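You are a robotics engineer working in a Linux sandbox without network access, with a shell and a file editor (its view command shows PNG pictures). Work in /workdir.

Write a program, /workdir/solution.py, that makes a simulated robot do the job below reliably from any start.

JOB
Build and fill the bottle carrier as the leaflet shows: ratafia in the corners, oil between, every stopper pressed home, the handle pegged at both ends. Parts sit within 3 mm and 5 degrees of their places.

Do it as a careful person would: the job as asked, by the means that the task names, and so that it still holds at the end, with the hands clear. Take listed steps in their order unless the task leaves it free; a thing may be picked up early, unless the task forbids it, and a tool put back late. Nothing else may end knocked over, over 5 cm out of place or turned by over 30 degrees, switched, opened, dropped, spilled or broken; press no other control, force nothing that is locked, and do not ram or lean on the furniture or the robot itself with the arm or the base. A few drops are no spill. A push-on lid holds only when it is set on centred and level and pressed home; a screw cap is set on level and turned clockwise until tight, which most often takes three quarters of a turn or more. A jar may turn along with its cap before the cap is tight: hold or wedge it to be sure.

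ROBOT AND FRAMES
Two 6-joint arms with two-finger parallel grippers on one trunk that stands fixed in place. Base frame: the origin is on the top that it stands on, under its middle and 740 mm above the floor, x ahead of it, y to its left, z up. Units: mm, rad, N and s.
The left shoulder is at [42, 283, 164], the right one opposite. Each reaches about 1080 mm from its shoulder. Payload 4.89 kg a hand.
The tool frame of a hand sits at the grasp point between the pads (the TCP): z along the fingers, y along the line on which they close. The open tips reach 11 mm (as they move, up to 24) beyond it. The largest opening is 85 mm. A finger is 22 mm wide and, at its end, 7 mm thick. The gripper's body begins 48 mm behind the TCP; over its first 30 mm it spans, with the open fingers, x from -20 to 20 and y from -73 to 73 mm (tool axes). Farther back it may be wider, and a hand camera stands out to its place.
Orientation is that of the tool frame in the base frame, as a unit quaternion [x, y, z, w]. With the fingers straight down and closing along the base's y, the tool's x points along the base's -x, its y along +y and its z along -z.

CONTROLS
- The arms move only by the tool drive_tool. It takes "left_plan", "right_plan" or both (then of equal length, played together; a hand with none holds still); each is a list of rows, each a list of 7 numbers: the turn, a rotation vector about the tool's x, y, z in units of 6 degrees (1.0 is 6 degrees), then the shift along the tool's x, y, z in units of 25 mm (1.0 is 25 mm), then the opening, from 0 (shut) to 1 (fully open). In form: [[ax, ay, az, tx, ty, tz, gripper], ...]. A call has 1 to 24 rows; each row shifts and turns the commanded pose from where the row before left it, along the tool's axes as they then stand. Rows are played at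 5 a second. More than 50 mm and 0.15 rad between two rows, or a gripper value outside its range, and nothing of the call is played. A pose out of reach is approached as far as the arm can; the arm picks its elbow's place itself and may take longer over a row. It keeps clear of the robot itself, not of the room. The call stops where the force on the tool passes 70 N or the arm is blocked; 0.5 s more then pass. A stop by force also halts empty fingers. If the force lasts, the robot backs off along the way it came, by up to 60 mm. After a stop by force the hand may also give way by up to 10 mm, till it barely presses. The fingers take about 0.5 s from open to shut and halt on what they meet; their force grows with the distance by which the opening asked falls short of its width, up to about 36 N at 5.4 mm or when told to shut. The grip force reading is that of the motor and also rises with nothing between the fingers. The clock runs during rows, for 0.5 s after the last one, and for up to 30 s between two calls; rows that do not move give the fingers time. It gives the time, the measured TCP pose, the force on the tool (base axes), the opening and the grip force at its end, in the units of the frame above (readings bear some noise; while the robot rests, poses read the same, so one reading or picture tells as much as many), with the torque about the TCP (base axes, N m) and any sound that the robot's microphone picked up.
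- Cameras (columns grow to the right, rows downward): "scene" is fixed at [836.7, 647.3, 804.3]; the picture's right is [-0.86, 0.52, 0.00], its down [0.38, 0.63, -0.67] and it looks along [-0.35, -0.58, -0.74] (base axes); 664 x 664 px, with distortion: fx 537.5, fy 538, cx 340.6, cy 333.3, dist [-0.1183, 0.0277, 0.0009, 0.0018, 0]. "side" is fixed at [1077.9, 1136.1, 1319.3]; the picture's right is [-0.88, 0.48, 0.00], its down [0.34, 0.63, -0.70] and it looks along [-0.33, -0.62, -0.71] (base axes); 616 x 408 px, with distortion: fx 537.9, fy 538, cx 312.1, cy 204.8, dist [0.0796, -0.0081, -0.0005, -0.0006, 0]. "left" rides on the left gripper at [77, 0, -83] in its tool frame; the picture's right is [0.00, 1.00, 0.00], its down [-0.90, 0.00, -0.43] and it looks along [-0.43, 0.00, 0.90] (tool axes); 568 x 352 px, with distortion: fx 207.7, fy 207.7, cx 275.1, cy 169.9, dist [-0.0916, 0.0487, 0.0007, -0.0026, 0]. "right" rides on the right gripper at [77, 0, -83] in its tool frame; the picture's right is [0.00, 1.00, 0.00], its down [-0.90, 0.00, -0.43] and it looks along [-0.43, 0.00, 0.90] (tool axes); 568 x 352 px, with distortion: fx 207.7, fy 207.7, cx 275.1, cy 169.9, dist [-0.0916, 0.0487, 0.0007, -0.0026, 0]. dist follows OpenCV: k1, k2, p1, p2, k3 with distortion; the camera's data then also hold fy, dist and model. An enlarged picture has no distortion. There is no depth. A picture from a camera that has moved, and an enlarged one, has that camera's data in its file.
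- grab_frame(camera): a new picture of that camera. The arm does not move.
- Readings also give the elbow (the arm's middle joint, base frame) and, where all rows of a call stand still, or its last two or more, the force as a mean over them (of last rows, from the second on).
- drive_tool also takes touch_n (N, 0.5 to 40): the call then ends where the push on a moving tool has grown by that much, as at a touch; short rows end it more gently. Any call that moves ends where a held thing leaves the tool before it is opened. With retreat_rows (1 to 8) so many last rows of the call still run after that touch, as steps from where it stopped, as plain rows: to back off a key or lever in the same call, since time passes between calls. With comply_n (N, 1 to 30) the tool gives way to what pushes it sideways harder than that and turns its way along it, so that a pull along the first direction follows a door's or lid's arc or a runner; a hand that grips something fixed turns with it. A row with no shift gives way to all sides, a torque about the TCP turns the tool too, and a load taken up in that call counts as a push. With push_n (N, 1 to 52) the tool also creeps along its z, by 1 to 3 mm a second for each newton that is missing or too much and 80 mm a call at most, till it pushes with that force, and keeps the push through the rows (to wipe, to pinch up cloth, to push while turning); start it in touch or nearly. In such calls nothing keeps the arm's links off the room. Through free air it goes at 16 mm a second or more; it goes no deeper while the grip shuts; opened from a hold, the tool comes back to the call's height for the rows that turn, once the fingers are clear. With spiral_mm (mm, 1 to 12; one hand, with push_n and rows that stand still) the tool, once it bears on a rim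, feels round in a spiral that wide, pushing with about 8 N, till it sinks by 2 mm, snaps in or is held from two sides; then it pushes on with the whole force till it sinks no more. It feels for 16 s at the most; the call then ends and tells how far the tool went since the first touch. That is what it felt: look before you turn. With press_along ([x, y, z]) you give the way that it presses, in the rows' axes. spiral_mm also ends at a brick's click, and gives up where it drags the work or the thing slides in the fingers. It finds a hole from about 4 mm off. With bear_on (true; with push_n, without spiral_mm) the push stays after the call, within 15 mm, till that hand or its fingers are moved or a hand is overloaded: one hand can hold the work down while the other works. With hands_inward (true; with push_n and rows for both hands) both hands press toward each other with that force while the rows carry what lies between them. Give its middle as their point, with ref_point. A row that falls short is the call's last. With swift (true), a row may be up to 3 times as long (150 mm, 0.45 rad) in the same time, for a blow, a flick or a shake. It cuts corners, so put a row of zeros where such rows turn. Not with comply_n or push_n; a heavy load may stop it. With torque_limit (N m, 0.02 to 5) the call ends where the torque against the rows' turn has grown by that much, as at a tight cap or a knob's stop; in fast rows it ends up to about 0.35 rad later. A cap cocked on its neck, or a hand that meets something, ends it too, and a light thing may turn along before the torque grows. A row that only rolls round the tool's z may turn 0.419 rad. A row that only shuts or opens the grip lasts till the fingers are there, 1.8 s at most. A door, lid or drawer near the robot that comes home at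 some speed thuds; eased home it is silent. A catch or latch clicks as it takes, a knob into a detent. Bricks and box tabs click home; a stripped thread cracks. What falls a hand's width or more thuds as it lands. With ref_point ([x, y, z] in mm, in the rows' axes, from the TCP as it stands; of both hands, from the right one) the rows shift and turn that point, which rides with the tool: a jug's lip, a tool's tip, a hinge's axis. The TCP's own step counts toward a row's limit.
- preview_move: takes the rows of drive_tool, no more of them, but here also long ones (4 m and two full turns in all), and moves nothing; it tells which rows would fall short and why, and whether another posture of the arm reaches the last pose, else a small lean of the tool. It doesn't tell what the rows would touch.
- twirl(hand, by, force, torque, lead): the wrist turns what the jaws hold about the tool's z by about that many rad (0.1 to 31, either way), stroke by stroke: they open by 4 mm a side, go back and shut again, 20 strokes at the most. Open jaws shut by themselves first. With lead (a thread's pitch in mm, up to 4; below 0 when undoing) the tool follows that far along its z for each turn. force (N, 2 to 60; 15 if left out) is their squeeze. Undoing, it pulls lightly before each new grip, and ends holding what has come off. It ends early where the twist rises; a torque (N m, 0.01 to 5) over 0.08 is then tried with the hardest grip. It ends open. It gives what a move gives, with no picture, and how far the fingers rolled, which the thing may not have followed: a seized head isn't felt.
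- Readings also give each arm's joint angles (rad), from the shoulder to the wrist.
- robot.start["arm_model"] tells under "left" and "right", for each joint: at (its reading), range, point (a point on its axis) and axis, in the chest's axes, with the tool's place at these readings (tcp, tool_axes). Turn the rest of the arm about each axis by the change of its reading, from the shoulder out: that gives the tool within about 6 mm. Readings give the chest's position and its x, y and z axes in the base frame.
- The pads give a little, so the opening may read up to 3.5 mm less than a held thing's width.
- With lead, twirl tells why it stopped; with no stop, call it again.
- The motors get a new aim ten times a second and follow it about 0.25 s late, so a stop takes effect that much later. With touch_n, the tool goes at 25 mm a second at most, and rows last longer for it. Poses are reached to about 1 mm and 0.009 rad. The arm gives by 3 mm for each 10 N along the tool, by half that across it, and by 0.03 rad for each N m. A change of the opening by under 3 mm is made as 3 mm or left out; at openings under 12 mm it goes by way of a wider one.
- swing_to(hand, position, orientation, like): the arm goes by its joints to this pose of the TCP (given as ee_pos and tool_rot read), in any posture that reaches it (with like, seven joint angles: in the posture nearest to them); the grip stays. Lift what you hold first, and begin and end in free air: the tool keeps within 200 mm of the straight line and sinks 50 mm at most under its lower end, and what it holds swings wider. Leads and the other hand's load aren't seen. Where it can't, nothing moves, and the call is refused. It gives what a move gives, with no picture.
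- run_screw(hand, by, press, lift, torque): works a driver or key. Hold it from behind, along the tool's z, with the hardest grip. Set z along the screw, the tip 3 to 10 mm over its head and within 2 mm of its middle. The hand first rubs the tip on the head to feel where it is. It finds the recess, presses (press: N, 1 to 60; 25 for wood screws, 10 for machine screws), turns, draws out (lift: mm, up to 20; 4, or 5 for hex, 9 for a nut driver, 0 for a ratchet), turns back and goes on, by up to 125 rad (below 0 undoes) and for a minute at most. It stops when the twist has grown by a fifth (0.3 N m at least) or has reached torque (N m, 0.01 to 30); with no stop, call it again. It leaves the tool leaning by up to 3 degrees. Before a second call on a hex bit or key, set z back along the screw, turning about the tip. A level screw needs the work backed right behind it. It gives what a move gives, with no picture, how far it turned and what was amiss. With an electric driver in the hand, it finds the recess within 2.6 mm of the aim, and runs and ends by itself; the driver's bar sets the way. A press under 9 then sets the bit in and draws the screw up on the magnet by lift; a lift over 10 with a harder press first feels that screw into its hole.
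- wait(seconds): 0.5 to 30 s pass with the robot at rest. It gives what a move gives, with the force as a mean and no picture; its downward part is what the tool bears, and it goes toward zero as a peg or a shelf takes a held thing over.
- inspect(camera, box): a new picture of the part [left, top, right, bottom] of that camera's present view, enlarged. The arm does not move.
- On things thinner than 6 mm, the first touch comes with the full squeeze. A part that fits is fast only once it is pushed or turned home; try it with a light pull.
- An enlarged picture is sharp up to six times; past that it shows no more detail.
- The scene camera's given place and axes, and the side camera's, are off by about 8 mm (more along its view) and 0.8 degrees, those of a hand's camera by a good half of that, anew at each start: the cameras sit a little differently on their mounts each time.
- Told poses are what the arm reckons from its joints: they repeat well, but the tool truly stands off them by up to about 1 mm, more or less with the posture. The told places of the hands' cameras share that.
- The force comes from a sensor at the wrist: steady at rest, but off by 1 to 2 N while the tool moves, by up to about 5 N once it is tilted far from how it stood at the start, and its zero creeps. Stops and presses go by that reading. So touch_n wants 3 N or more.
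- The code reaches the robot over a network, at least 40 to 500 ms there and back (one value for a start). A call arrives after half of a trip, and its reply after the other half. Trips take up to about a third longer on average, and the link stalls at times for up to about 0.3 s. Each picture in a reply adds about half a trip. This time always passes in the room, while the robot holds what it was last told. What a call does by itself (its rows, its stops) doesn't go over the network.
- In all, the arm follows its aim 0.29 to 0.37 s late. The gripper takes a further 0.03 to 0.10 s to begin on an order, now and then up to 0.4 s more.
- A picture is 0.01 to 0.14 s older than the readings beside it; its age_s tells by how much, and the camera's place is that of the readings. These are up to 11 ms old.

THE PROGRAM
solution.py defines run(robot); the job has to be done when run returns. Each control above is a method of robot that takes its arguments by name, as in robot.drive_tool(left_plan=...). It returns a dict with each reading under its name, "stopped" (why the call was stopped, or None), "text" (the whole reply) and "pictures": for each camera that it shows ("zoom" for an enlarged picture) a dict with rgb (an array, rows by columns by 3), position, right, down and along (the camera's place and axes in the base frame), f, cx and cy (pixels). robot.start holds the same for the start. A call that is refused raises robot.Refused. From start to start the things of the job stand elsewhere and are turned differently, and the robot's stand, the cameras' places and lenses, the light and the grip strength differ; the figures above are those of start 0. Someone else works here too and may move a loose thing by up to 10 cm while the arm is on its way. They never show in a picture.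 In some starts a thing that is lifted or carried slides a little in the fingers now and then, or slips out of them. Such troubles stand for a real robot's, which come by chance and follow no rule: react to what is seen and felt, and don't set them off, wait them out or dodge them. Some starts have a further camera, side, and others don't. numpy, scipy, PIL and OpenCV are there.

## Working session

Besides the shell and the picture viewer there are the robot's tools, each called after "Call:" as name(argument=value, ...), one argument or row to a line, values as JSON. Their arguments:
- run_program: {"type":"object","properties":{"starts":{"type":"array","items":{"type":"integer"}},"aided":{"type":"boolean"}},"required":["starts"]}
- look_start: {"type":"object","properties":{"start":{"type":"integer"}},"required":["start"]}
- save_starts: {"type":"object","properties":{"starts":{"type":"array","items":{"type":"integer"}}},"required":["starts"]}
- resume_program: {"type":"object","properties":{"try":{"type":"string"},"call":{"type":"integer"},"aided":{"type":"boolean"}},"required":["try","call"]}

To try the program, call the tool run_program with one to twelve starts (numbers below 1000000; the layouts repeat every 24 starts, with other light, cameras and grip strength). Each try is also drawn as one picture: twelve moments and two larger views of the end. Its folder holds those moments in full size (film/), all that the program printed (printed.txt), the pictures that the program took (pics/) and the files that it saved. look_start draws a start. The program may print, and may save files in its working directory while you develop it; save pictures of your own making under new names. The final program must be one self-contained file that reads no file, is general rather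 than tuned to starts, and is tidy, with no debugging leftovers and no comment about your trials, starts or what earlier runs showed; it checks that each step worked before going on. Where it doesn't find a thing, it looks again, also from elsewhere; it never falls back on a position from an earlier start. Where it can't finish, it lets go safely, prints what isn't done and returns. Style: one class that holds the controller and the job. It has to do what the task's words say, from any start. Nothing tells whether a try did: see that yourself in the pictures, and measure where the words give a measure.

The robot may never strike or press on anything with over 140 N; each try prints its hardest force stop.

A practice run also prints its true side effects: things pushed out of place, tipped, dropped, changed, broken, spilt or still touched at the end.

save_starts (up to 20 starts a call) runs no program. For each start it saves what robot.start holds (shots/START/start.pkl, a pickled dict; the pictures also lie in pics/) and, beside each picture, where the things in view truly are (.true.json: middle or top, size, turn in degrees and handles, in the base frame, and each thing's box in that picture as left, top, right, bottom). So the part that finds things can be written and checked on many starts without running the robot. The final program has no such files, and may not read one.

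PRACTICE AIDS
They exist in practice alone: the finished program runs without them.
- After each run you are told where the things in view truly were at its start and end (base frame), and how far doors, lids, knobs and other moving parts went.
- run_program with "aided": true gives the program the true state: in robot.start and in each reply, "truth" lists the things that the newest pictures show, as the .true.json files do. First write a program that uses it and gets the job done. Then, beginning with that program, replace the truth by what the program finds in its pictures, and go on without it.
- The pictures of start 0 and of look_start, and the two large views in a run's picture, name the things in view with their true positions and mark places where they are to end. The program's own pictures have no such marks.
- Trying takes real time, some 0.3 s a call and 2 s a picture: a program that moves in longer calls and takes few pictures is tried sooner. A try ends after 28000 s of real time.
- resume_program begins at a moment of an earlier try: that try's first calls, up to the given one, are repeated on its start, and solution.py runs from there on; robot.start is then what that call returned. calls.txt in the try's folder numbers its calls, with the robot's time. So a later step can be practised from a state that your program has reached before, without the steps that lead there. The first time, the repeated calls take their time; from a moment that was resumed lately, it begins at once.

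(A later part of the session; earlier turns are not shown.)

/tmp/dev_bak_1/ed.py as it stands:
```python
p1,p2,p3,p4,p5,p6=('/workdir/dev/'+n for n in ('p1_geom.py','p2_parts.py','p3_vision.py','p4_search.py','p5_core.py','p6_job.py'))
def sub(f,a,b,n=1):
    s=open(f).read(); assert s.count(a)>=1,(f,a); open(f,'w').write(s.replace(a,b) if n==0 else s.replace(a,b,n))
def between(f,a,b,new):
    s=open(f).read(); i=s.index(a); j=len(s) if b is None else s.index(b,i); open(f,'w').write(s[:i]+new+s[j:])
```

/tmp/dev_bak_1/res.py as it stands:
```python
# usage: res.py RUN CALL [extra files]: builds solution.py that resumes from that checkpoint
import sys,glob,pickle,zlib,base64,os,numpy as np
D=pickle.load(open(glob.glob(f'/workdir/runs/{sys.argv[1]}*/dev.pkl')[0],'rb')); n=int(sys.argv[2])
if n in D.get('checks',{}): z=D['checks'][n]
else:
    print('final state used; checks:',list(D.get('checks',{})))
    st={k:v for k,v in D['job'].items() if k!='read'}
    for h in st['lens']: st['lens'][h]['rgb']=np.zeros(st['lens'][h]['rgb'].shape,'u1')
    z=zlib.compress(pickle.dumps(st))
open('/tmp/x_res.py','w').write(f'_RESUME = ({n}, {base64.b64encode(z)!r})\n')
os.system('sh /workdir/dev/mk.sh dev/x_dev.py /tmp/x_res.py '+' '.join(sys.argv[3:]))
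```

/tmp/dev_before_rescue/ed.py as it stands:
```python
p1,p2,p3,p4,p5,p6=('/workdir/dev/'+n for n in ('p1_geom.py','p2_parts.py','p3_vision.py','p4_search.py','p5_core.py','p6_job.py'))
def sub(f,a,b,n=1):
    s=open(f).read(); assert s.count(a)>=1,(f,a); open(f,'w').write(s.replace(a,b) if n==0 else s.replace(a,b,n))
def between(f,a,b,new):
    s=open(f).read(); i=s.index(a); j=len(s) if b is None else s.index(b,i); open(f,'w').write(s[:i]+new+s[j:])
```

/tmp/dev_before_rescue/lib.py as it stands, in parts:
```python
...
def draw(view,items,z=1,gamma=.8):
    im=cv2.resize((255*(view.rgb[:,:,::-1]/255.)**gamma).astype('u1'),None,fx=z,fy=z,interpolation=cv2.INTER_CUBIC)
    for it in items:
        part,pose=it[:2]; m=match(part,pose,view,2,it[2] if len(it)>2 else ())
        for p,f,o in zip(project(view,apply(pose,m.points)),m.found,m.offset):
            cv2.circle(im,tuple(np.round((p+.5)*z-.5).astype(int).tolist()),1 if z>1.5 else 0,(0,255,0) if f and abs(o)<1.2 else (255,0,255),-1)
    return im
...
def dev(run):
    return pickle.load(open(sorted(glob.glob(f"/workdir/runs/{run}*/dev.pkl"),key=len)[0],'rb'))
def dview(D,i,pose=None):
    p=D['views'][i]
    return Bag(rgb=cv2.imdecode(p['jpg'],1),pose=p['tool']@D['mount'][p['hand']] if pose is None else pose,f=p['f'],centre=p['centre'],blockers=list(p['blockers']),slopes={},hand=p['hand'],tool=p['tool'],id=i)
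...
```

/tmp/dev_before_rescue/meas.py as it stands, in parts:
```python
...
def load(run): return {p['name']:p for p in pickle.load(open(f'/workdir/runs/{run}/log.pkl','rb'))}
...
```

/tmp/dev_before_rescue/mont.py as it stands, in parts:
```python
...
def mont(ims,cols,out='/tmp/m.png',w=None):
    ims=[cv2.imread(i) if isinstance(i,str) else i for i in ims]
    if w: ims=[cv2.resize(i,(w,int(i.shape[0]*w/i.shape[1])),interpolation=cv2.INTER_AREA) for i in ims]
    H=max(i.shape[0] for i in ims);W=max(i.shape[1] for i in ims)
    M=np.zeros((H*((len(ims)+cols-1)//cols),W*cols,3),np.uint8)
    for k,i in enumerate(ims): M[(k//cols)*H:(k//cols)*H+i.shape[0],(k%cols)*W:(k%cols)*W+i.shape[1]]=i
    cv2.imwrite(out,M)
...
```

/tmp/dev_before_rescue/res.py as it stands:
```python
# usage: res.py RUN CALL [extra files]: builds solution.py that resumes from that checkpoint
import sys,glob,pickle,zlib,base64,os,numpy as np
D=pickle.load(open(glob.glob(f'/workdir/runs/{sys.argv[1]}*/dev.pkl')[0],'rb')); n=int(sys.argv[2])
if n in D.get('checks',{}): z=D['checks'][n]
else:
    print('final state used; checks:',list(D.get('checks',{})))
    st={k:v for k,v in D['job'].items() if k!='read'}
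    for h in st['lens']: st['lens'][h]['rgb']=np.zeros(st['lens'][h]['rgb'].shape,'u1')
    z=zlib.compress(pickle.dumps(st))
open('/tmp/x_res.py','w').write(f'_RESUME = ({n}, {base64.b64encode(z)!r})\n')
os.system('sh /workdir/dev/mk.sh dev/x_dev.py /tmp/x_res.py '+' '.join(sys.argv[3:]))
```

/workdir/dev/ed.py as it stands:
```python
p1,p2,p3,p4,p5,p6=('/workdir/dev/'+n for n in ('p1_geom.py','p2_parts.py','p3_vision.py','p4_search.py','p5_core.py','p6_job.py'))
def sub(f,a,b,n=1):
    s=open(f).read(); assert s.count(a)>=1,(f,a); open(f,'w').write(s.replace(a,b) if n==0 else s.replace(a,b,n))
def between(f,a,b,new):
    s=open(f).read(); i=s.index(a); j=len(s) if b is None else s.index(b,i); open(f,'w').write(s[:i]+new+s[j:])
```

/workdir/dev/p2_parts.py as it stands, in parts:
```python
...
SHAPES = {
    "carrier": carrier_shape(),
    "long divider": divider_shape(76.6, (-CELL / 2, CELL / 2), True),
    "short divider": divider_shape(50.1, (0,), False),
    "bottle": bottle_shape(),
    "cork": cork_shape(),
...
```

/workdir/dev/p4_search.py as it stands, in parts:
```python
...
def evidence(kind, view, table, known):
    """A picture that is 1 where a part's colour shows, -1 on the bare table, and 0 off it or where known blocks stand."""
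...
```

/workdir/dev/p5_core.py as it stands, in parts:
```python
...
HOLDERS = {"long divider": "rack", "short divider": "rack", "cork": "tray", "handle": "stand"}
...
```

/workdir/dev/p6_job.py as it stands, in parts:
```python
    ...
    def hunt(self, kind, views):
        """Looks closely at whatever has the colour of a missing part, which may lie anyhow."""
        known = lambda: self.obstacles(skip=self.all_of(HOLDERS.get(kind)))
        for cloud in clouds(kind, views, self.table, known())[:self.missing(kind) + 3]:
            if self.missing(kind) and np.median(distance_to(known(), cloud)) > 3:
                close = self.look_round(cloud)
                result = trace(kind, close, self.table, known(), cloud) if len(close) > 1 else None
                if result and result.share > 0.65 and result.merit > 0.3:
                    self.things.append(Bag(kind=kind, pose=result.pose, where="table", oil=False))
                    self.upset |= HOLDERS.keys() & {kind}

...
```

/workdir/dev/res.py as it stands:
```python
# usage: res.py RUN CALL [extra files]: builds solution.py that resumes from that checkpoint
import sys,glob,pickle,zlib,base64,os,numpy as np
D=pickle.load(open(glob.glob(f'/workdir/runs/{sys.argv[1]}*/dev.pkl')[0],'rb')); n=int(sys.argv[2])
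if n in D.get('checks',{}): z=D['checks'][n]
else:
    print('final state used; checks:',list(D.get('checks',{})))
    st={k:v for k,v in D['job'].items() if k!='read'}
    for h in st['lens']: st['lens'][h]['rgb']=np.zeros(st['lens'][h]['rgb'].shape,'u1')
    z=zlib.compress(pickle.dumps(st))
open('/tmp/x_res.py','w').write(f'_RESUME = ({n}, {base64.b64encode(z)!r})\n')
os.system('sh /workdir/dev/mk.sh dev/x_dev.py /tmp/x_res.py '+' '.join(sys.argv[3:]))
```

```bash
cd /workdir; cat /tmp/patch.py; for r in 4 13 87; do echo == $r; grep "DROP\|TRUTH\|CHECK" runs/038_start$r/log.txt | grep -v CHECK | cut -c1-120 | awk '!s[$0]++' | head -50; done
```

```text
_SURVEY = True
def _patch(j):
    j.upset = set(HOLDERS)
== 4
 119.3 #44 DROP long divider 110 (340.0 -257.5 71.1|115.6 t1.0)
 137.9 #52 DROP short divider 0 (350.2 -301.0 46.8|115.8 t0.0)
 173.0 #64 DROP cork 110 (430.0 245.2 150.1|-0.0 t0.0)
 194.2 #72 DROP cork 0 (382.8 247.9 41.0|-0.0 t0.0)
 215.8 #80 DROP cork 0 (428.3 197.4 41.0|0.5 t0.1)
 243.2 #90 DROP cork 110 (429.4 79.7 150.8|-0.0 t0.0)
 269.6 #101 DROP peg 0 (596.6 -125.1 43.8|-134.3 t0.0)
 293.4 #110 DROP peg 110 (584.2 39.0 153.3|-107.3 t0.0)
 320.5 #120 DROP bottle 0 (533.1 245.3 34.5|-0.0 t0.1)
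 367.6 #140 DROP bottle 110 (526.4 -167.8 144.4|0.0 t0.0)
 395.7 #152 DROP handle 110 (419.8 366.0 156.3|177.2 t0.2)
 535.1 #206 TRUTH wooden bottle carrier [435.0, -54.0, 29.0] 67.0 0
 535.1 #206 TRUTH long divider [355.0, -246.0, 32.0] 114.0 39
 535.1 #206 TRUTH short divider [392.0, -281.0, 37.0] 115.0 8
 535.1 #206 TRUTH short divider [349.0, -301.0, 37.0] 115.0 0
 535.1 #206 TRUTH small ratafia bottle [525.0, -168.0, 63.0] 103.0 0
 535.1 #206 TRUTH small oil bottle [603.0, -295.0, 63.0] 52.0 0
 535.1 #206 TRUTH small ratafia bottle [556.0, -406.0, 63.0] 77.0 0
 535.1 #206 TRUTH small ratafia bottle [503.0, 125.0, 63.0] 126.0 0
 535.1 #206 TRUTH small oil bottle [532.0, 246.0, 63.0] 110.0 0
 535.1 #206 TRUTH small ratafia bottle [598.0, 119.0, 63.0] 35.0 0
 535.1 #206 TRUTH carrier handle [419.0, 365.0, 100.0] 177.0 0
 535.1 #206 TRUTH handle peg [576.0, -122.0, 9.0] 43.0 0
 535.1 #206 TRUTH handle peg [593.0, 16.0, 9.0] 77.0 0
 535.1 #206 TRUTH cork stopper [430.0, 80.0, 15.0] 86.0 0
 535.1 #206 TRUTH cork stopper [428.0, 197.0, 21.0] 84.0 0
 535.1 #206 TRUTH cork stopper [430.0, 245.0, 21.0] 76.0 0
== 13
  97.5 #41 DROP long divider 0 (357.1 -172.3 46.4|61.1 t0.3)
 119.9 #51 DROP short divider 110 (434.1 -145.7 156.5|61.3 t0.4)
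 151.6 #63 DROP cork 110 (378.5 222.9 150.4|-0.0 t0.0)
 173.7 #72 DROP cork 110 (406.5 236.9 150.3|0.5 t0.0)
 228.2 #93 DROP peg 110 (468.4 53.4 153.7|169.4 t0.0)
 248.2 #103 DROP peg 40 (599.6 46.1 84.0|-79.6 t0.0)
 283.8 #121 DROP bottle 40 (599.9 283.2 75.0|-0.1 t0.0)
 316.7 #138 DROP bottle 110 (500.8 196.7 144.5|-0.0 t0.0)
 337.7 #148 DROP handle 110 (333.1 441.6 156.7|27.4 t1.0)
 459.7 #202 TRUTH wooden bottle carrier [412.0, 37.0, 29.0] 97.0 0
 459.7 #202 TRUTH long divider [358.0, -172.0, 37.0] 61.0 0
 459.7 #202 TRUTH short divider [445.0, -132.0, 32.0] 64.0 9
 459.7 #202 TRUTH short divider [397.0, -194.0, 37.0] 61.0 0
 459.7 #202 TRUTH small ratafia bottle [547.0, -101.0, 63.0] 88.0 0
 459.7 #202 TRUTH small oil bottle [579.0, -201.0, 63.0] 80.0 0
 459.7 #202 TRUTH small ratafia bottle [569.0, -299.0, 63.0] 69.0 0
 459.7 #202 TRUTH small ratafia bottle [501.0, 197.0, 63.0] 107.0 0
 459.7 #202 TRUTH small oil bottle [533.0, 336.0, 63.0] 104.0 0
 459.7 #202 TRUTH small ratafia bottle [599.0, 283.0, 63.0] 79.0 0
 459.7 #202 TRUTH carrier handle [296.0, 512.0, 28.0] -151.0 102
 459.7 #202 TRUTH handle peg [457.0, 55.0, 67.0] -11.0 0
 459.7 #202 TRUTH handle peg [653.0, 43.0, 9.0] 171.0 180
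 459.7 #202 TRUTH cork stopper [399.0, 188.0, 21.0] 81.0 0
 459.7 #202 TRUTH cork stopper [405.0, 229.0, 28.0] 29.0 85
 459.7 #202 TRUTH cork stopper [413.0, 284.0, 21.0] 82.0 0
== 87
 106.2 #41 DROP long divider 110 (330.1 218.5 156.6|107.5 t0.1)
 125.2 #50 DROP short divider 0 (286.6 203.7 46.9|107.1 t0.1)
 160.6 #62 DROP cork 110 (254.6 -171.6 150.7|0.5 t0.1)
 185.9 #71 DROP cork 110 (341.5 -210.8 151.3|0.0 t0.3)
 211.4 #81 DROP cork 40 (297.2 -193.0 81.4|-0.0 t0.0)
 232.8 #90 DROP cork 0 (323.7 -255.5 41.4|0.0 t0.3)
 260.0 #101 DROP peg 40 (85.9 -120.8 84.0|60.9 t0.0)
 287.6 #112 DROP bottle 40 (142.4 -238.9 74.9|0.1 t0.3)
 306.1 #120 DROP bottle 0 (168.0 -139.3 34.7|0.0 t0.0)
 324.7 #129 DROP handle 0 (277.4 -397.4 46.4|164.1 t1.2)
 456.5 #184 TRUTH wooden bottle carrier [190.0, 0.0, 29.0] -90.0 0
 456.5 #184 TRUTH long divider [330.0, 218.0, 37.0] -73.0 0
 456.5 #184 TRUTH short divider [244.0, 191.0, 37.0] -73.0 0
 456.5 #184 TRUTH short divider [287.0, 205.0, 37.0] -73.0 0
 456.5 #184 TRUTH small ratafia bottle [62.0, 181.0, 63.0] -112.0 0
 456.5 #184 TRUTH small oil bottle [141.0, 147.0, 63.0] -22.0 0
 456.5 #184 TRUTH small ratafia bottle [167.0, 336.0, 63.0] -52.0 0
 456.5 #184 TRUTH small ratafia bottle [168.0, -140.0, 63.0] -98.0 0
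 456.5 #184 TRUTH small oil bottle [142.0, -238.0, 63.0] -30.0 0
 456.5 #184 TRUTH small ratafia bottle [21.0, -182.0, 63.0] -86.0 0
 456.5 #184 TRUTH carrier handle [288.0, -422.0, 100.0] -14.0 0
 456.5 #184 TRUTH handle peg [71.0, 58.0, 9.0] -55.0 0
 456.5 #184 TRUTH handle peg [52.0, -23.0, 9.0] -107.0 0
 456.5 #184 TRUTH cork stopper [315.0, -149.0, 21.0] -112.0 0
 456.5 #184 TRUTH cork stopper [297.0, -193.0, 21.0] -119.0 0
 456.5 #184 TRUTH cork stopper [182.0, -312.0, 14.0] -96.0 90
```

```bash
cd /workdir; export OMP_NUM_THREADS=1 OPENBLAS_NUM_THREADS=1; cat > /tmp/mkpatch.py <<'E'
import sys,glob,pickle,zlib,base64
D=pickle.load(open(glob.glob(f'/workdir/runs/{sys.argv[1]}*/dev.pkl')[0],'rb'))
n=sorted(k for k in D['checks'] if k>0)[0]
st=pickle.loads(zlib.decompress(D['checks'][n]))
things=st['things']
for t in things:
    if t.where=='hand': t.where='table'
    vars(t).pop('grasp',None)
blob=base64.b64encode(zlib.compress(pickle.dumps([t for t in things if t.kind!='carrier'])))
open('/tmp/patch.py','w').write(f'''_SURVEY = True
def _patch(j):
    j.upset = set(HOLDERS)
    j.things = [j.carrier] + _pk.loads(_zl.decompress(_b64.b64decode({blob!r})))
'''+("CarrierJob.build = lambda s: None\n" if len(sys.argv)>2 else ""))
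E
python3 - <<'E'
exec(open('/workdir/dev/ed.py').read())
sub(p6,"result.share > 0.65 and result.merit > 0.3","result.share > 0.68 and result.merit > 0.12")
E
python3 /tmp/mkpatch.py 038_start4 nobuild; python3 dev/res.py 038_start4 206 /tmp/patch.py
```

```text
2083 solution.py
```

Call:
resume_program(
  try="038_start4",
  call=206,
)

```text
start 4: the program ran to its end; ended at 868 s after 121 calls; force stops 0; side effects: none; picture: runs/042_start4/film.png
truly, at the start (base frame, mm): wooden bottle carrier middle [435.0, -54.0, 29.0], turned 67.0 degrees; long divider middle [309.0, -321.0, 37.0], turned 116.0 degrees; short divider middle [390.0, -282.0, 37.0], turned 116.0 degrees; short divider middle [350.0, -302.0, 37.0], turned 116.0 degrees; small ratafia bottle middle [568.0, -223.0, 63.0], turned 97.0 degrees; small oil bottle middle [603.0, -295.0, 63.0], turned 52.0 degrees; small ratafia bottle middle [556.0, -406.0, 63.0], turned 77.0 degrees; small ratafia bottle middle [503.0, 125.0, 63.0], turned 126.0 degrees; small oil bottle middle [533.0, 245.0, 63.0], turned 113.0 degrees; small ratafia bottle middle [598.0, 119.0, 63.0], turned 35.0 degrees; carrier handle middle [420.0, 365.0, 100.0], turned 177.0 degrees; handle peg middle [589.0, -133.0, 9.0], turned 46.0 degrees; handle peg middle [580.0, 28.0, 9.0], turned 73.0 degrees; cork stopper middle [426.0, 149.0, 21.0], turned 87.0 degrees; cork stopper middle [428.0, 197.0, 21.0], turned 87.0 degrees; cork stopper middle [430.0, 245.0, 21.0], turned 87.0 degrees
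truly, at the end (base frame, mm): wooden bottle carrier middle [435.0, -54.0, 29.0], turned 67.0 degrees; long divider middle [355.0, -246.0, 32.0], turned 114.0 degrees; short divider middle [392.0, -281.0, 37.0], turned 115.0 degrees; short divider middle [349.0, -301.0, 37.0], turned 115.0 degrees; small ratafia bottle middle [525.0, -168.0, 63.0], turned 103.0 degrees; small oil bottle middle [603.0, -295.0, 63.0], turned 52.0 degrees; small ratafia bottle middle [556.0, -406.0, 63.0], turned 77.0 degrees; small ratafia bottle middle [503.0, 125.0, 63.0], turned 126.0 degrees; small oil bottle middle [532.0, 246.0, 63.0], turned 110.0 degrees; small ratafia bottle middle [598.0, 119.0, 63.0], turned 35.0 degrees; carrier handle middle [419.0, 365.0, 100.0], turned 177.0 degrees; handle peg middle [576.0, -122.0, 9.0], turned 43.0 degrees; handle peg middle [593.0, 16.0, 9.0], turned 77.0 degrees; cork stopper middle [430.0, 80.0, 15.0], turned 86.0 degrees; cork stopper middle [428.0, 197.0, 21.0], turned 84.0 degrees; cork stopper middle [430.0, 245.0, 21.0], turned 76.0 degrees
Not done: long divider not in place; short divider not in place; short divider not in place; bottle not in place; bottle not in place; bottle not in place; bottle not in place; bottle not in place; bottle not in place; cork not in place; cork not in place; cork not in place; cork not in place; cork not in place; cork not in place; handle not in place; peg not in place; peg not in place
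```

```bash
cd /workdir; export OMP_NUM_THREADS=1 OPENBLAS_NUM_THREADS=1; grep "TRACE\|STOCK\|PRINT" runs/042_start4/log.txt | cut -c1-900;  python3 /tmp/mkpatch.py 038_start13 nobuild; python3 dev/res.py 038_start13 202 /tmp/patch.py
```

```text
 668.8 #258 STOCK False carrie(436.2 -51.7 0.0|66.8 t0.0) leafle(303.5 4.4 0.0|-4.0 t0.0) handle(420.0 365.3 12.0|177.2 t0.0) short (351.3 -299.8 12.0|115.7 t0.0) cork(382.7 248.0 6.0|0.0 t0.0) cork(430.9 245.8 6.0|0.0 t0.0) cork(380.6 199.9 6.0|0.0 t0.0) cork(428.5 197.7 6.0|0.0 t0.0) cork(378.4 152.2 6.0|0.0 t0.0) bottle(558.4 -404.4 0.0|0.0 t0.0) bottle(598.3 119.4 0.0|0.0 t0.0) bottle(503.6 126.3 0.0|0.0 t0.0) bottle(533.2 246.0 0.0|0.0 t0.0) bottle(526.3 -165.7 0.0|0.0 t0.0) bottle(604.8 -292.6 0.0|0.0 t0.0) peg(586.3 -111.3 9.0|-135.2 t0.0) peg(595.7 27.3 9.0|-102.4 t0.0)
 719.1 #273 TRACE fit0 long divider [24, 25, 26, 27, 28, 29] cloud 1255 [370.8 -256.7 36.8] -> (344.2 -252.4 17.4|-63.7 t41.0) zz 0.75 sh 0.58 merit 0.22 n 1374 low 10.4
 753.4 #285 TRACE fit1 long divider [30, 31, 32, 33, 34] cloud 118 [430.4 80.6 24.3] -> (312.5 138.3 186.7|84.7 t70.8) zz -0.33 sh 0.33 merit 0.02 n 3 low 100.2
 792.0 #300 TRACE fit2 long divider [35, 36, 37, 38, 39, 40] cloud 6 [430.8 253.3 40.0] -> (435.5 190.1 12.2|87.6 t86.3) zz -0.07 sh 0.42 merit -0.00 n 102 low -1.5
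 834.4 #315 TRACE fit3 short divider [41, 42, 43, 44, 45, 46] cloud 1255 [370.8 -256.7 36.8] -> (359.4 -213.4 51.4|-66.1 t39.2) zz -0.78 sh 0.79 merit 0.33 n 976 low 10.2
 868.2 #327 TRACE fit4 cork [47, 48, 49, 50, 51] cloud 114 [430.4 80.6 23.4] -> (429.9 80.3 42.2|-12.8 t1.0) zz -1.00 sh 0.85 merit 0.31 n 160 low 14.5
 868.2 #327 PRINT Not done: long divider not in place; short divider not in place; short divider not in place; bottle not in place; bottle not in place; bottle not in place; bottle not in place; bottle not in place; bottle not in place; cork not in place; cork not in place; cork not in place; cork not in place; cork not in place; cork not in place; handle not in place; peg not in place; peg not in place
2083 solution.py
```

Call:
resume_program(
  try="038_start13",
  call=202,
)

```text
start 13: the program ran to its end; ended at 1157 s after 252 calls; force stops 0; side effects: none; picture: runs/043_start13/film.png
truly, at the start (base frame, mm): wooden bottle carrier middle [412.0, 37.0, 29.0], turned 97.0 degrees; long divider middle [358.0, -172.0, 37.0], turned 61.0 degrees; short divider middle [437.0, -215.0, 37.0], turned 61.0 degrees; short divider middle [397.0, -194.0, 37.0], turned 61.0 degrees; small ratafia bottle middle [547.0, -101.0, 63.0], turned 88.0 degrees; small oil bottle middle [579.0, -201.0, 63.0], turned 80.0 degrees; small ratafia bottle middle [569.0, -299.0, 63.0], turned 69.0 degrees; small ratafia bottle middle [501.0, 196.0, 63.0], turned 100.0 degrees; small oil bottle middle [533.0, 336.0, 63.0], turned 104.0 degrees; small ratafia bottle middle [600.0, 283.0, 63.0], turned 83.0 degrees; carrier handle middle [334.0, 439.0, 100.0], turned -153.0 degrees; handle peg middle [525.0, 74.0, 9.0], turned -10.0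 degrees; handle peg middle [601.0, 36.0, 9.0], turned 100.0 degrees; cork stopper middle [399.0, 189.0, 21.0], turned 82.0 degrees; cork stopper middle [406.0, 237.0, 21.0], turned 82.0 degrees; cork stopper middle [413.0, 284.0, 21.0], turned 82.0 degrees
truly, at the end (base frame, mm): wooden bottle carrier middle [412.0, 37.0, 29.0], turned 97.0 degrees; long divider middle [358.0, -172.0, 37.0], turned 61.0 degrees; short divider middle [445.0, -132.0, 32.0], turned 64.0 degrees; short divider middle [397.0, -194.0, 37.0], turned 61.0 degrees; small ratafia bottle middle [547.0, -101.0, 63.0], turned 88.0 degrees; small oil bottle middle [579.0, -201.0, 63.0], turned 80.0 degrees; small ratafia bottle middle [569.0, -299.0, 63.0], turned 69.0 degrees; small ratafia bottle middle [501.0, 197.0, 63.0], turned 107.0 degrees; small oil bottle middle [533.0, 336.0, 63.0], turned 104.0 degrees; small ratafia bottle middle [599.0, 283.0, 63.0], turned 79.0 degrees; carrier handle middle [296.0, 512.0, 28.0], turned -151.0 degrees; handle peg middle [457.0, 55.0, 67.0], turned -11.0 degrees; handle peg middle [653.0, 43.0, 9.0], turned 171.0 degrees; cork stopper middle [399.0, 188.0, 21.0], turned 81.0 degrees; cork stopper middle [405.0, 229.0, 28.0], turned 29.0 degrees; cork stopper middle [413.0, 284.0, 21.0], turned 82.0 degrees
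Trouble: the left arm could not go on
Trouble: the left arm could not go on
Trouble: the left arm could not go on
Trouble: the left arm could not go on
Not done: long divider not in place; short divider not in place; short divider not in place; bottle not in place; bottle not in place; bottle not in place; bottle not in place; bottle not in place; bottle not in place; cork not in place; cork not in place; cork not in place; cork not in place; cork not in place; cork not in place; handle not in place; peg not in place; peg not in place
```

```bash
cd /workdir; export OMP_NUM_THREADS=1 OPENBLAS_NUM_THREADS=1; grep "TRACE\|STOCK\|PRINT" runs/043_start13/log.txt | cut -c1-700; grep -B3 "could not go" runs/043_start13/log.txt | cut -c1-300;  python3 /tmp/mkpatch.py 038_start87 nobuild; python3 dev/res.py 038_start87 184 /tmp/patch.py
```

```text
 577.8 #254 STOCK False carrie(412.6 37.6 0.0|97.2 t0.0) leafle(281.7 -60.2 0.0|5.2 t0.0) long d(357.7 -172.7 12.0|61.1 t0.3) short (397.6 -193.3 12.0|60.9 t0.0) cork(352.0 196.8 6.0|0.0 t0.0) cork(406.5 237.2 6.0|0.0 t0.0) cork(399.7 189.6 6.0|0.0 t0.0) cork(358.8 244.2 6.0|0.0 t0.0) cork(413.7 284.6 6.0|0.0 t0.0) bottle(546.4 -101.5 0.0|0.0 t0.0) bottle(569.1 -299.2 0.0|0.0 t0.0) bottle(599.7 283.6 0.0|0.0 t0.0) bottle(500.9 196.5 0.0|0.0 t0.0) bottle(579.8 -200.9 0.0|0.0 t0.0) bottle(533.5 336.1 0.0|0.0 t0.0) peg(643.1 45.0 9.0|-8.4 t0.0) peg(196.9 521.2 9.0|130.0 t0.0)
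 624.8 #263 PRINT Trouble: the left arm could not go on
 748.7 #316 STOCK False carrie(412.5 37.7 0.0|97.2 t0.0) leafle(281.5 -60.7 0.0|5.2 t0.0) long d(357.7 -172.7 12.0|61.1 t0.3) short (397.6 -193.3 12.0|60.9 t0.0) cork(352.0 196.8 6.0|0.0 t0.0) cork(406.5 237.2 6.0|0.0 t0.0) cork(399.7 189.6 6.0|0.0 t0.0) cork(358.8 244.2 6.0|0.0 t0.0) cork(413.7 284.6 6.0|0.0 t0.0) bottle(546.4 -101.6 0.0|0.0 t0.0) bottle(599.8 283.8 0.0|0.0 t0.0) bottle(569.0 -299.2 0.0|0.0 t0.0) bottle(500.7 197.2 0.0|0.0 t0.0) bottle(579.6 -200.8 0.0|0.0 t0.0) bottle(533.6 336.2 0.0|0.0 t0.0) peg(643.0 45.4 9.0|-9.1 t0.0) peg(453.7 -115.0 9.0|63.1 t0.0)
 804.3 #327 PRINT Trouble: the left arm could not go on
 922.0 #379 STOCK False carrie(412.6 37.6 0.0|97.2 t0.0) leafle(281.5 -60.7 0.0|5.2 t0.0) long d(357.7 -172.7 12.0|61.1 t0.3) short (397.6 -193.3 12.0|60.9 t0.0) cork(352.0 196.8 6.0|0.0 t0.0) cork(406.5 237.2 6.0|0.0 t0.0) cork(399.7 189.6 6.0|0.0 t0.0) cork(358.8 244.2 6.0|0.0 t0.0) cork(413.7 284.6 6.0|0.0 t0.0) bottle(546.4 -101.5 0.0|0.0 t0.0) bottle(569.1 -299.3 0.0|0.0 t0.0) bottle(599.9 283.6 0.0|0.0 t0.0) bottle(500.8 197.0 0.0|0.0 t0.0) bottle(579.7 -201.1 0.0|0.0 t0.0) bottle(533.8 336.2 0.0|0.0 t0.0) peg(643.3 45.0 9.0|-8.6 t0.0) peg(453.4 -115.0 9.0|62.3 t0.0)
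 977.5 #390 PRINT Trouble: the left arm could not go on
1095.5 #442 STOCK False carrie(412.6 37.6 0.0|97.2 t0.0) leafle(281.1 -56.6 0.0|5.2 t0.0) long d(357.7 -172.7 12.0|61.1 t0.3) short (397.6 -193.3 12.0|60.9 t0.0) cork(352.0 196.8 6.0|0.0 t0.0) cork(406.5 237.2 6.0|0.0 t0.0) cork(399.7 189.6 6.0|0.0 t0.0) cork(358.8 244.2 6.0|0.0 t0.0) cork(413.7 284.6 6.0|0.0 t0.0) bottle(569.0 -299.1 0.0|0.0 t0.0) bottle(546.2 -101.6 0.0|0.0 t0.0) bottle(599.7 283.8 0.0|0.0 t0.0) bottle(579.6 -201.0 0.0|0.0 t0.0) bottle(500.8 197.1 0.0|0.0 t0.0) bottle(533.5 336.2 0.0|0.0 t0.0) peg(643.2 45.4 9.0|-9.8 t0.0) peg(453.2 -116.6 9.0|63.9 t0.0)
1151.5 #453 PRINT Trouble: the left arm could not go on
1157.3 #454 PRINT Not done: long divider not in place; short divider not in place; short divider not in place; bottle not in place; bottle not in place; bottle not in place; bottle not in place; bottle not in place; bottle not in place; cork not in place; cork not in place; cork not in place; cork not in place; cork not in place; cork not in place; handle not in place; peg not in place; peg not in place
 609.1 #256   drive left {} w 85.0 -> 85.3 (345.6 569.8 245.6|29.8 t24.0) F [-0.7 -0.3 -0.2]  
 619.6 #259   drive left {} w 85.0 -> 85.3 (239.6 587.6 266.4|90.2 t12.2) F [0.9 0.0 -0.3]  
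 623.1 #261   drive left {} w 85.0 -> 85.3 (130.4 575.3 246.0|149.9 t23.9) F [1.8 -0.4 -0.7]  
 624.8 #263 PRINT Trouble: the left arm could not go on
--
 790.8 #321   drive left {} w 85.0 -> 85.3 (235.2 588.5 265.8|90.3 t12.0) F [1.0 0.7 -0.8]  
 794.3 #323   drive left {} w 85.0 -> 85.3 (126.2 577.1 245.6|149.6 t24.1) F [1.2 -0.7 0.1]  
 799.8 #325   drive left {} w 85.0 -> 85.3 (207.5 500.9 277.1|-150.0 t0.0) F [0.3 -0.5 0.1]  
 804.3 #327 PRINT Trouble: the left arm could not go on
--
 963.8 #384   drive left {} w 85.0 -> 85.3 (235.5 587.4 264.9|90.2 t12.1) F [0.8 -0.1 -0.7]  
 967.3 #386   drive left {} w 85.0 -> 85.3 (126.8 575.5 244.3|150.1 t24.0) F [1.0 -0.2 -0.4]  
 973.0 #388   drive left {} w 85.0 -> 85.3 (207.8 499.4 276.5|-150.0 t0.2) F [0.8 -1.0 -0.2]  
 977.5 #390 PRINT Trouble: the left arm could not go on
--
1137.9 #447   drive left {} w 85.0 -> 85.3 (235.5 588.6 266.0|90.1 t12.2) F [0.7 0.1 -0.5]  
1141.4 #449   drive left {} w 85.0 -> 85.3 (126.5 576.0 245.1|149.7 t24.0) F [1.5 -0.4 -1.0]  
1147.1 #451   drive left {} w 85.0 -> 85.3 (207.4 500.9 276.7|-150.1 t0.3) F [1.5 -0.3 -0.1]  
1151.5 #453 PRINT Trouble: the left arm could not go on
2083 solution.py
```

Call:
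resume_program(
  try="038_start87",
  call=184,
)

```text
start 87: the program ran to its end; ended at 861 s after 131 calls; force stops 0; side effects: none; picture: runs/044_start87/film.png
truly, at the start (base frame, mm): wooden bottle carrier middle [190.0, 0.0, 29.0], turned -90.0 degrees; long divider middle [331.0, 218.0, 37.0], turned -72.0 degrees; short divider middle [245.0, 191.0, 37.0], turned -72.0 degrees; short divider middle [288.0, 205.0, 37.0], turned -72.0 degrees; small ratafia bottle middle [62.0, 181.0, 63.0], turned -112.0 degrees; small oil bottle middle [141.0, 147.0, 63.0], turned -22.0 degrees; small ratafia bottle middle [167.0, 336.0, 63.0], turned -52.0 degrees; small ratafia bottle middle [168.0, -140.0, 63.0], turned -97.0 degrees; small oil bottle middle [142.0, -238.0, 63.0], turned -36.0 degrees; small ratafia bottle middle [21.0, -182.0, 63.0], turned -86.0 degrees; carrier handle middle [277.0, -398.0, 100.0], turned -16.0 degrees; handle peg middle [71.0, 58.0, 9.0], turned -55.0 degrees; handle peg middle [91.0, -111.0, 9.0], turned -119.0 degrees; cork stopper middle [315.0, -149.0, 21.0], turned -112.0 degrees; cork stopper middle [297.0, -194.0, 21.0], turned -112.0 degrees; cork stopper middle [279.0, -238.0, 21.0], turned -112.0 degrees
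truly, at the end (base frame, mm): wooden bottle carrier middle [190.0, 0.0, 29.0], turned -90.0 degrees; long divider middle [330.0, 218.0, 37.0], turned -73.0 degrees; short divider middle [244.0, 191.0, 37.0], turned -73.0 degrees; short divider middle [287.0, 205.0, 37.0], turned -73.0 degrees; small ratafia bottle middle [62.0, 181.0, 63.0], turned -112.0 degrees; small oil bottle middle [141.0, 147.0, 63.0], turned -22.0 degrees; small ratafia bottle middle [167.0, 336.0, 63.0], turned -52.0 degrees; small ratafia bottle middle [168.0, -140.0, 63.0], turned -98.0 degrees; small oil bottle middle [142.0, -238.0, 63.0], turned -30.0 degrees; small ratafia bottle middle [21.0, -182.0, 63.0], turned -86.0 degrees; carrier handle middle [288.0, -422.0, 100.0], turned -14.0 degrees; handle peg middle [71.0, 58.0, 9.0], turned -55.0 degrees; handle peg middle [52.0, -23.0, 9.0], turned -107.0 degrees; cork stopper middle [315.0, -149.0, 21.0], turned -112.0 degrees; cork stopper middle [297.0, -193.0, 21.0], turned -119.0 degrees; cork stopper middle [182.0, -312.0, 14.0], turned -96.0 degrees
Not done: long divider not in place; short divider not in place; short divider not in place; bottle not in place; bottle not in place; bottle not in place; bottle not in place; bottle not in place; bottle not in place; cork not in place; cork not in place; cork not in place; cork not in place; cork not in place; cork not in place; handle not in place; peg not in place; peg not in place
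```

```bash
cd /workdir; export OMP_NUM_THREADS=1 OPENBLAS_NUM_THREADS=1; grep "TRACE\|STOCK\|PRINT" runs/044_start87/log.txt | cut -c1-700; ls runs/043_start13; grep -n "^ *263\|^263\|^ *327" runs/043_start13/calls.txt | cut -c1-500; cat > /tmp/t6.py <<'E'
exec(open('/workdir/dev/lib.py').read())
D=dev(sys.argv[1]); ims=[]
for k in map(int,sys.argv[2:]):
    f=D['fits'][k]
    for i,pose in f['views'][::2][:2]:
        v=dview(D,i,pose); ims.append(draw(v,[(SHAPES[f['kind']],f['pose'],f['blockers'])],1))
        e=evidence(f['kind'],v,D['table'],f['blockers']); ims.append(cv2.cvtColor(((e+1)*127).astype('u1'),cv2.COLOR_GRAY2BGR))
mont(ims,4)
E
python3 /tmp/t6.py 042_start4 0 3 4
```

```text
 580.5 #236 STOCK False carrie(190.0 -0.2 0.0|90.0 t0.0) leafle(392.6 123.6 0.0|-174.3 t0.0) long d(329.8 218.1 12.0|107.5 t0.1) short (287.8 203.7 12.0|107.5 t0.0) short (245.0 190.3 12.0|107.7 t0.0) cork(314.1 -149.0 6.0|0.0 t0.0) cork(296.6 -193.1 6.0|0.0 t0.0) cork(360.1 -166.3 6.0|0.0 t0.0) cork(324.2 -255.3 6.0|0.0 t0.0) bottle(167.9 -139.2 0.0|0.0 t0.0) bottle(166.7 336.4 0.0|0.0 t0.0) bottle(140.7 146.2 0.0|0.0 t0.0) bottle(141.8 -238.2 0.0|0.0 t0.0) bottle(62.2 181.6 0.0|0.0 t0.0) bottle(20.2 -182.1 0.0|0.0 t0.0) peg(77.2 49.4 9.0|125.9 t0.0) peg(49.1 -33.5 9.0|74.2 t0.0)
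 618.4 #242 TRACE fit0 handle [24, 25] cloud 1531 [289.7 -422.8 145.3] -> (373.3 -465.7 199.6|38.3 t77.7) zz 0.21 sh 0.27 merit 0.05 n 147 low 111.5
 663.1 #253 TRACE fit1 handle [26, 27, 28, 29] cloud 797 [276.8 -418.0 22.7] -> (294.9 -416.3 191.1|165.3 t5.2) zz -1.00 sh 0.28 merit 0.03 n 268 low 11.0
 687.8 #261 TRACE fit2 handle [30, 31, 32] cloud 123 [370.7 -366.5 18.8] -> (289.8 -473.1 32.2|-164.1 t9.9) zz 0.99 sh 0.27 merit 0.01 n 27 low 26.9
 709.5 #269 TRACE fit3 handle [33, 34, 35] cloud 105 [184.5 -311.6 17.6] -> (359.0 -476.7 290.9|131.7 t52.8) zz -0.60 sh 0.00 merit 0.00 n 0 low 110.3
 750.5 #280 TRACE fit4 cork [36, 37, 38, 39] cloud 331 [277.6 -433.7 17.8] -> (333.4 -462.7 12.8|162.1 t90.0) zz 0.00 sh 0.20 merit 0.03 n 45 low 0.0
 774.3 #288 TRACE fit5 cork [40, 41, 42] cloud 143 [370.6 -366.7 22.3] -> (368.1 -354.8 33.4|-88.2 t32.6) zz -0.84 sh 0.43 merit 0.17 n 66 low 3.3
 795.3 #296 TRACE fit6 cork [43, 44, 45] cloud 108 [184.8 -311.6 18.1] -> (180.0 -303.6 31.1|-49.3 t36.0) zz -0.81 sh 0.55 merit 0.24 n 93 low 1.3
 830.4 #305 TRACE fit7 cork [46, 47, 48] cloud 95 [376.5 -448.9 38.6] -> (368.8 -443.2 85.0|-40.3 t1.0) zz -1.00 sh 0.26 merit 0.06 n 40 low 57.2
 861.2 #315 TRACE fit8 cork [49, 50, 51, 52] cloud 89 [198.7 -404.0 39.1] -> (202.7 -395.8 68.6|-120.4 t0.1) zz -1.00 sh 0.33 merit 0.07 n 71 low 41.1
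 861.2 #315 PRINT Not done: long divider not in place; short divider not in place; short divider not in place; bottle not in place; bottle not in place; bottle not in place; bottle not in place; bottle not in place; bottle not in place; cork not in place; cork not in place; cork not in place; cork not in place; cork not in place; cork not in place; handle not in place; peg not in place; peg not in place
calls.txt
dev.pkl
film
film.png
log.txt
pics
printed.txt
solution.py
263:263 624.8 s drive_tool
327:327 804.3 s drive_tool
```

View /tmp/m.png

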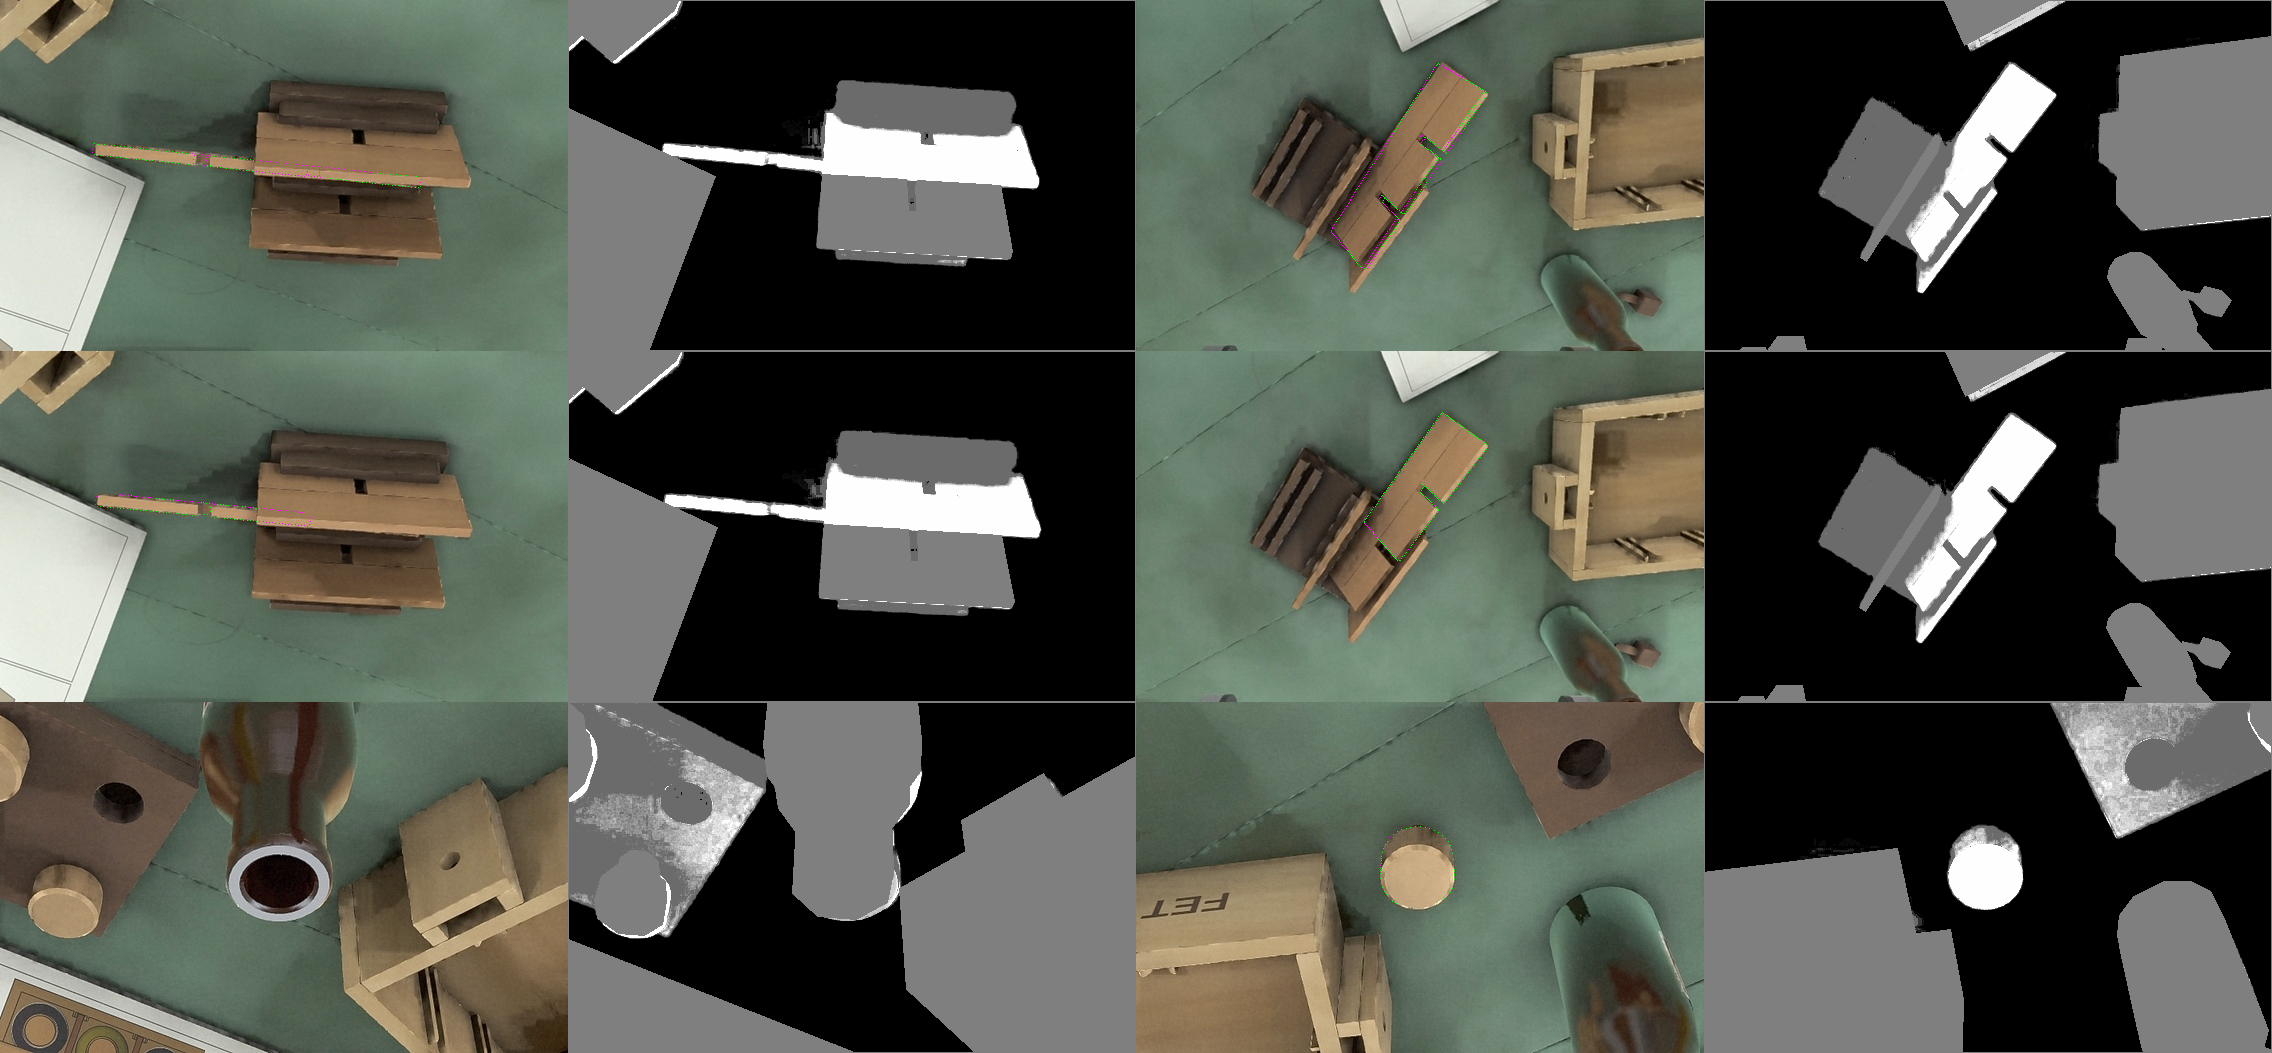

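```bash
cd /workdir; export OMP_NUM_THREADS=1 OPENBLAS_NUM_THREADS=1; sed -i 's/f\[.views.\]\[::2\]\[:2\]/f["views"][::max(1,len(f["views"])-1)][:2]/' /tmp/t6.py; python3 /tmp/t6.py 044_start87 0 1 5 6; python3 -c "
import cv2; im=cv2.imread('/tmp/m.png'); cv2.imwrite('/tmp/m.png',cv2.resize(im,None,fx=.7,fy=.7,interpolation=cv2.INTER_AREA))"
```

```text
(no output)
```

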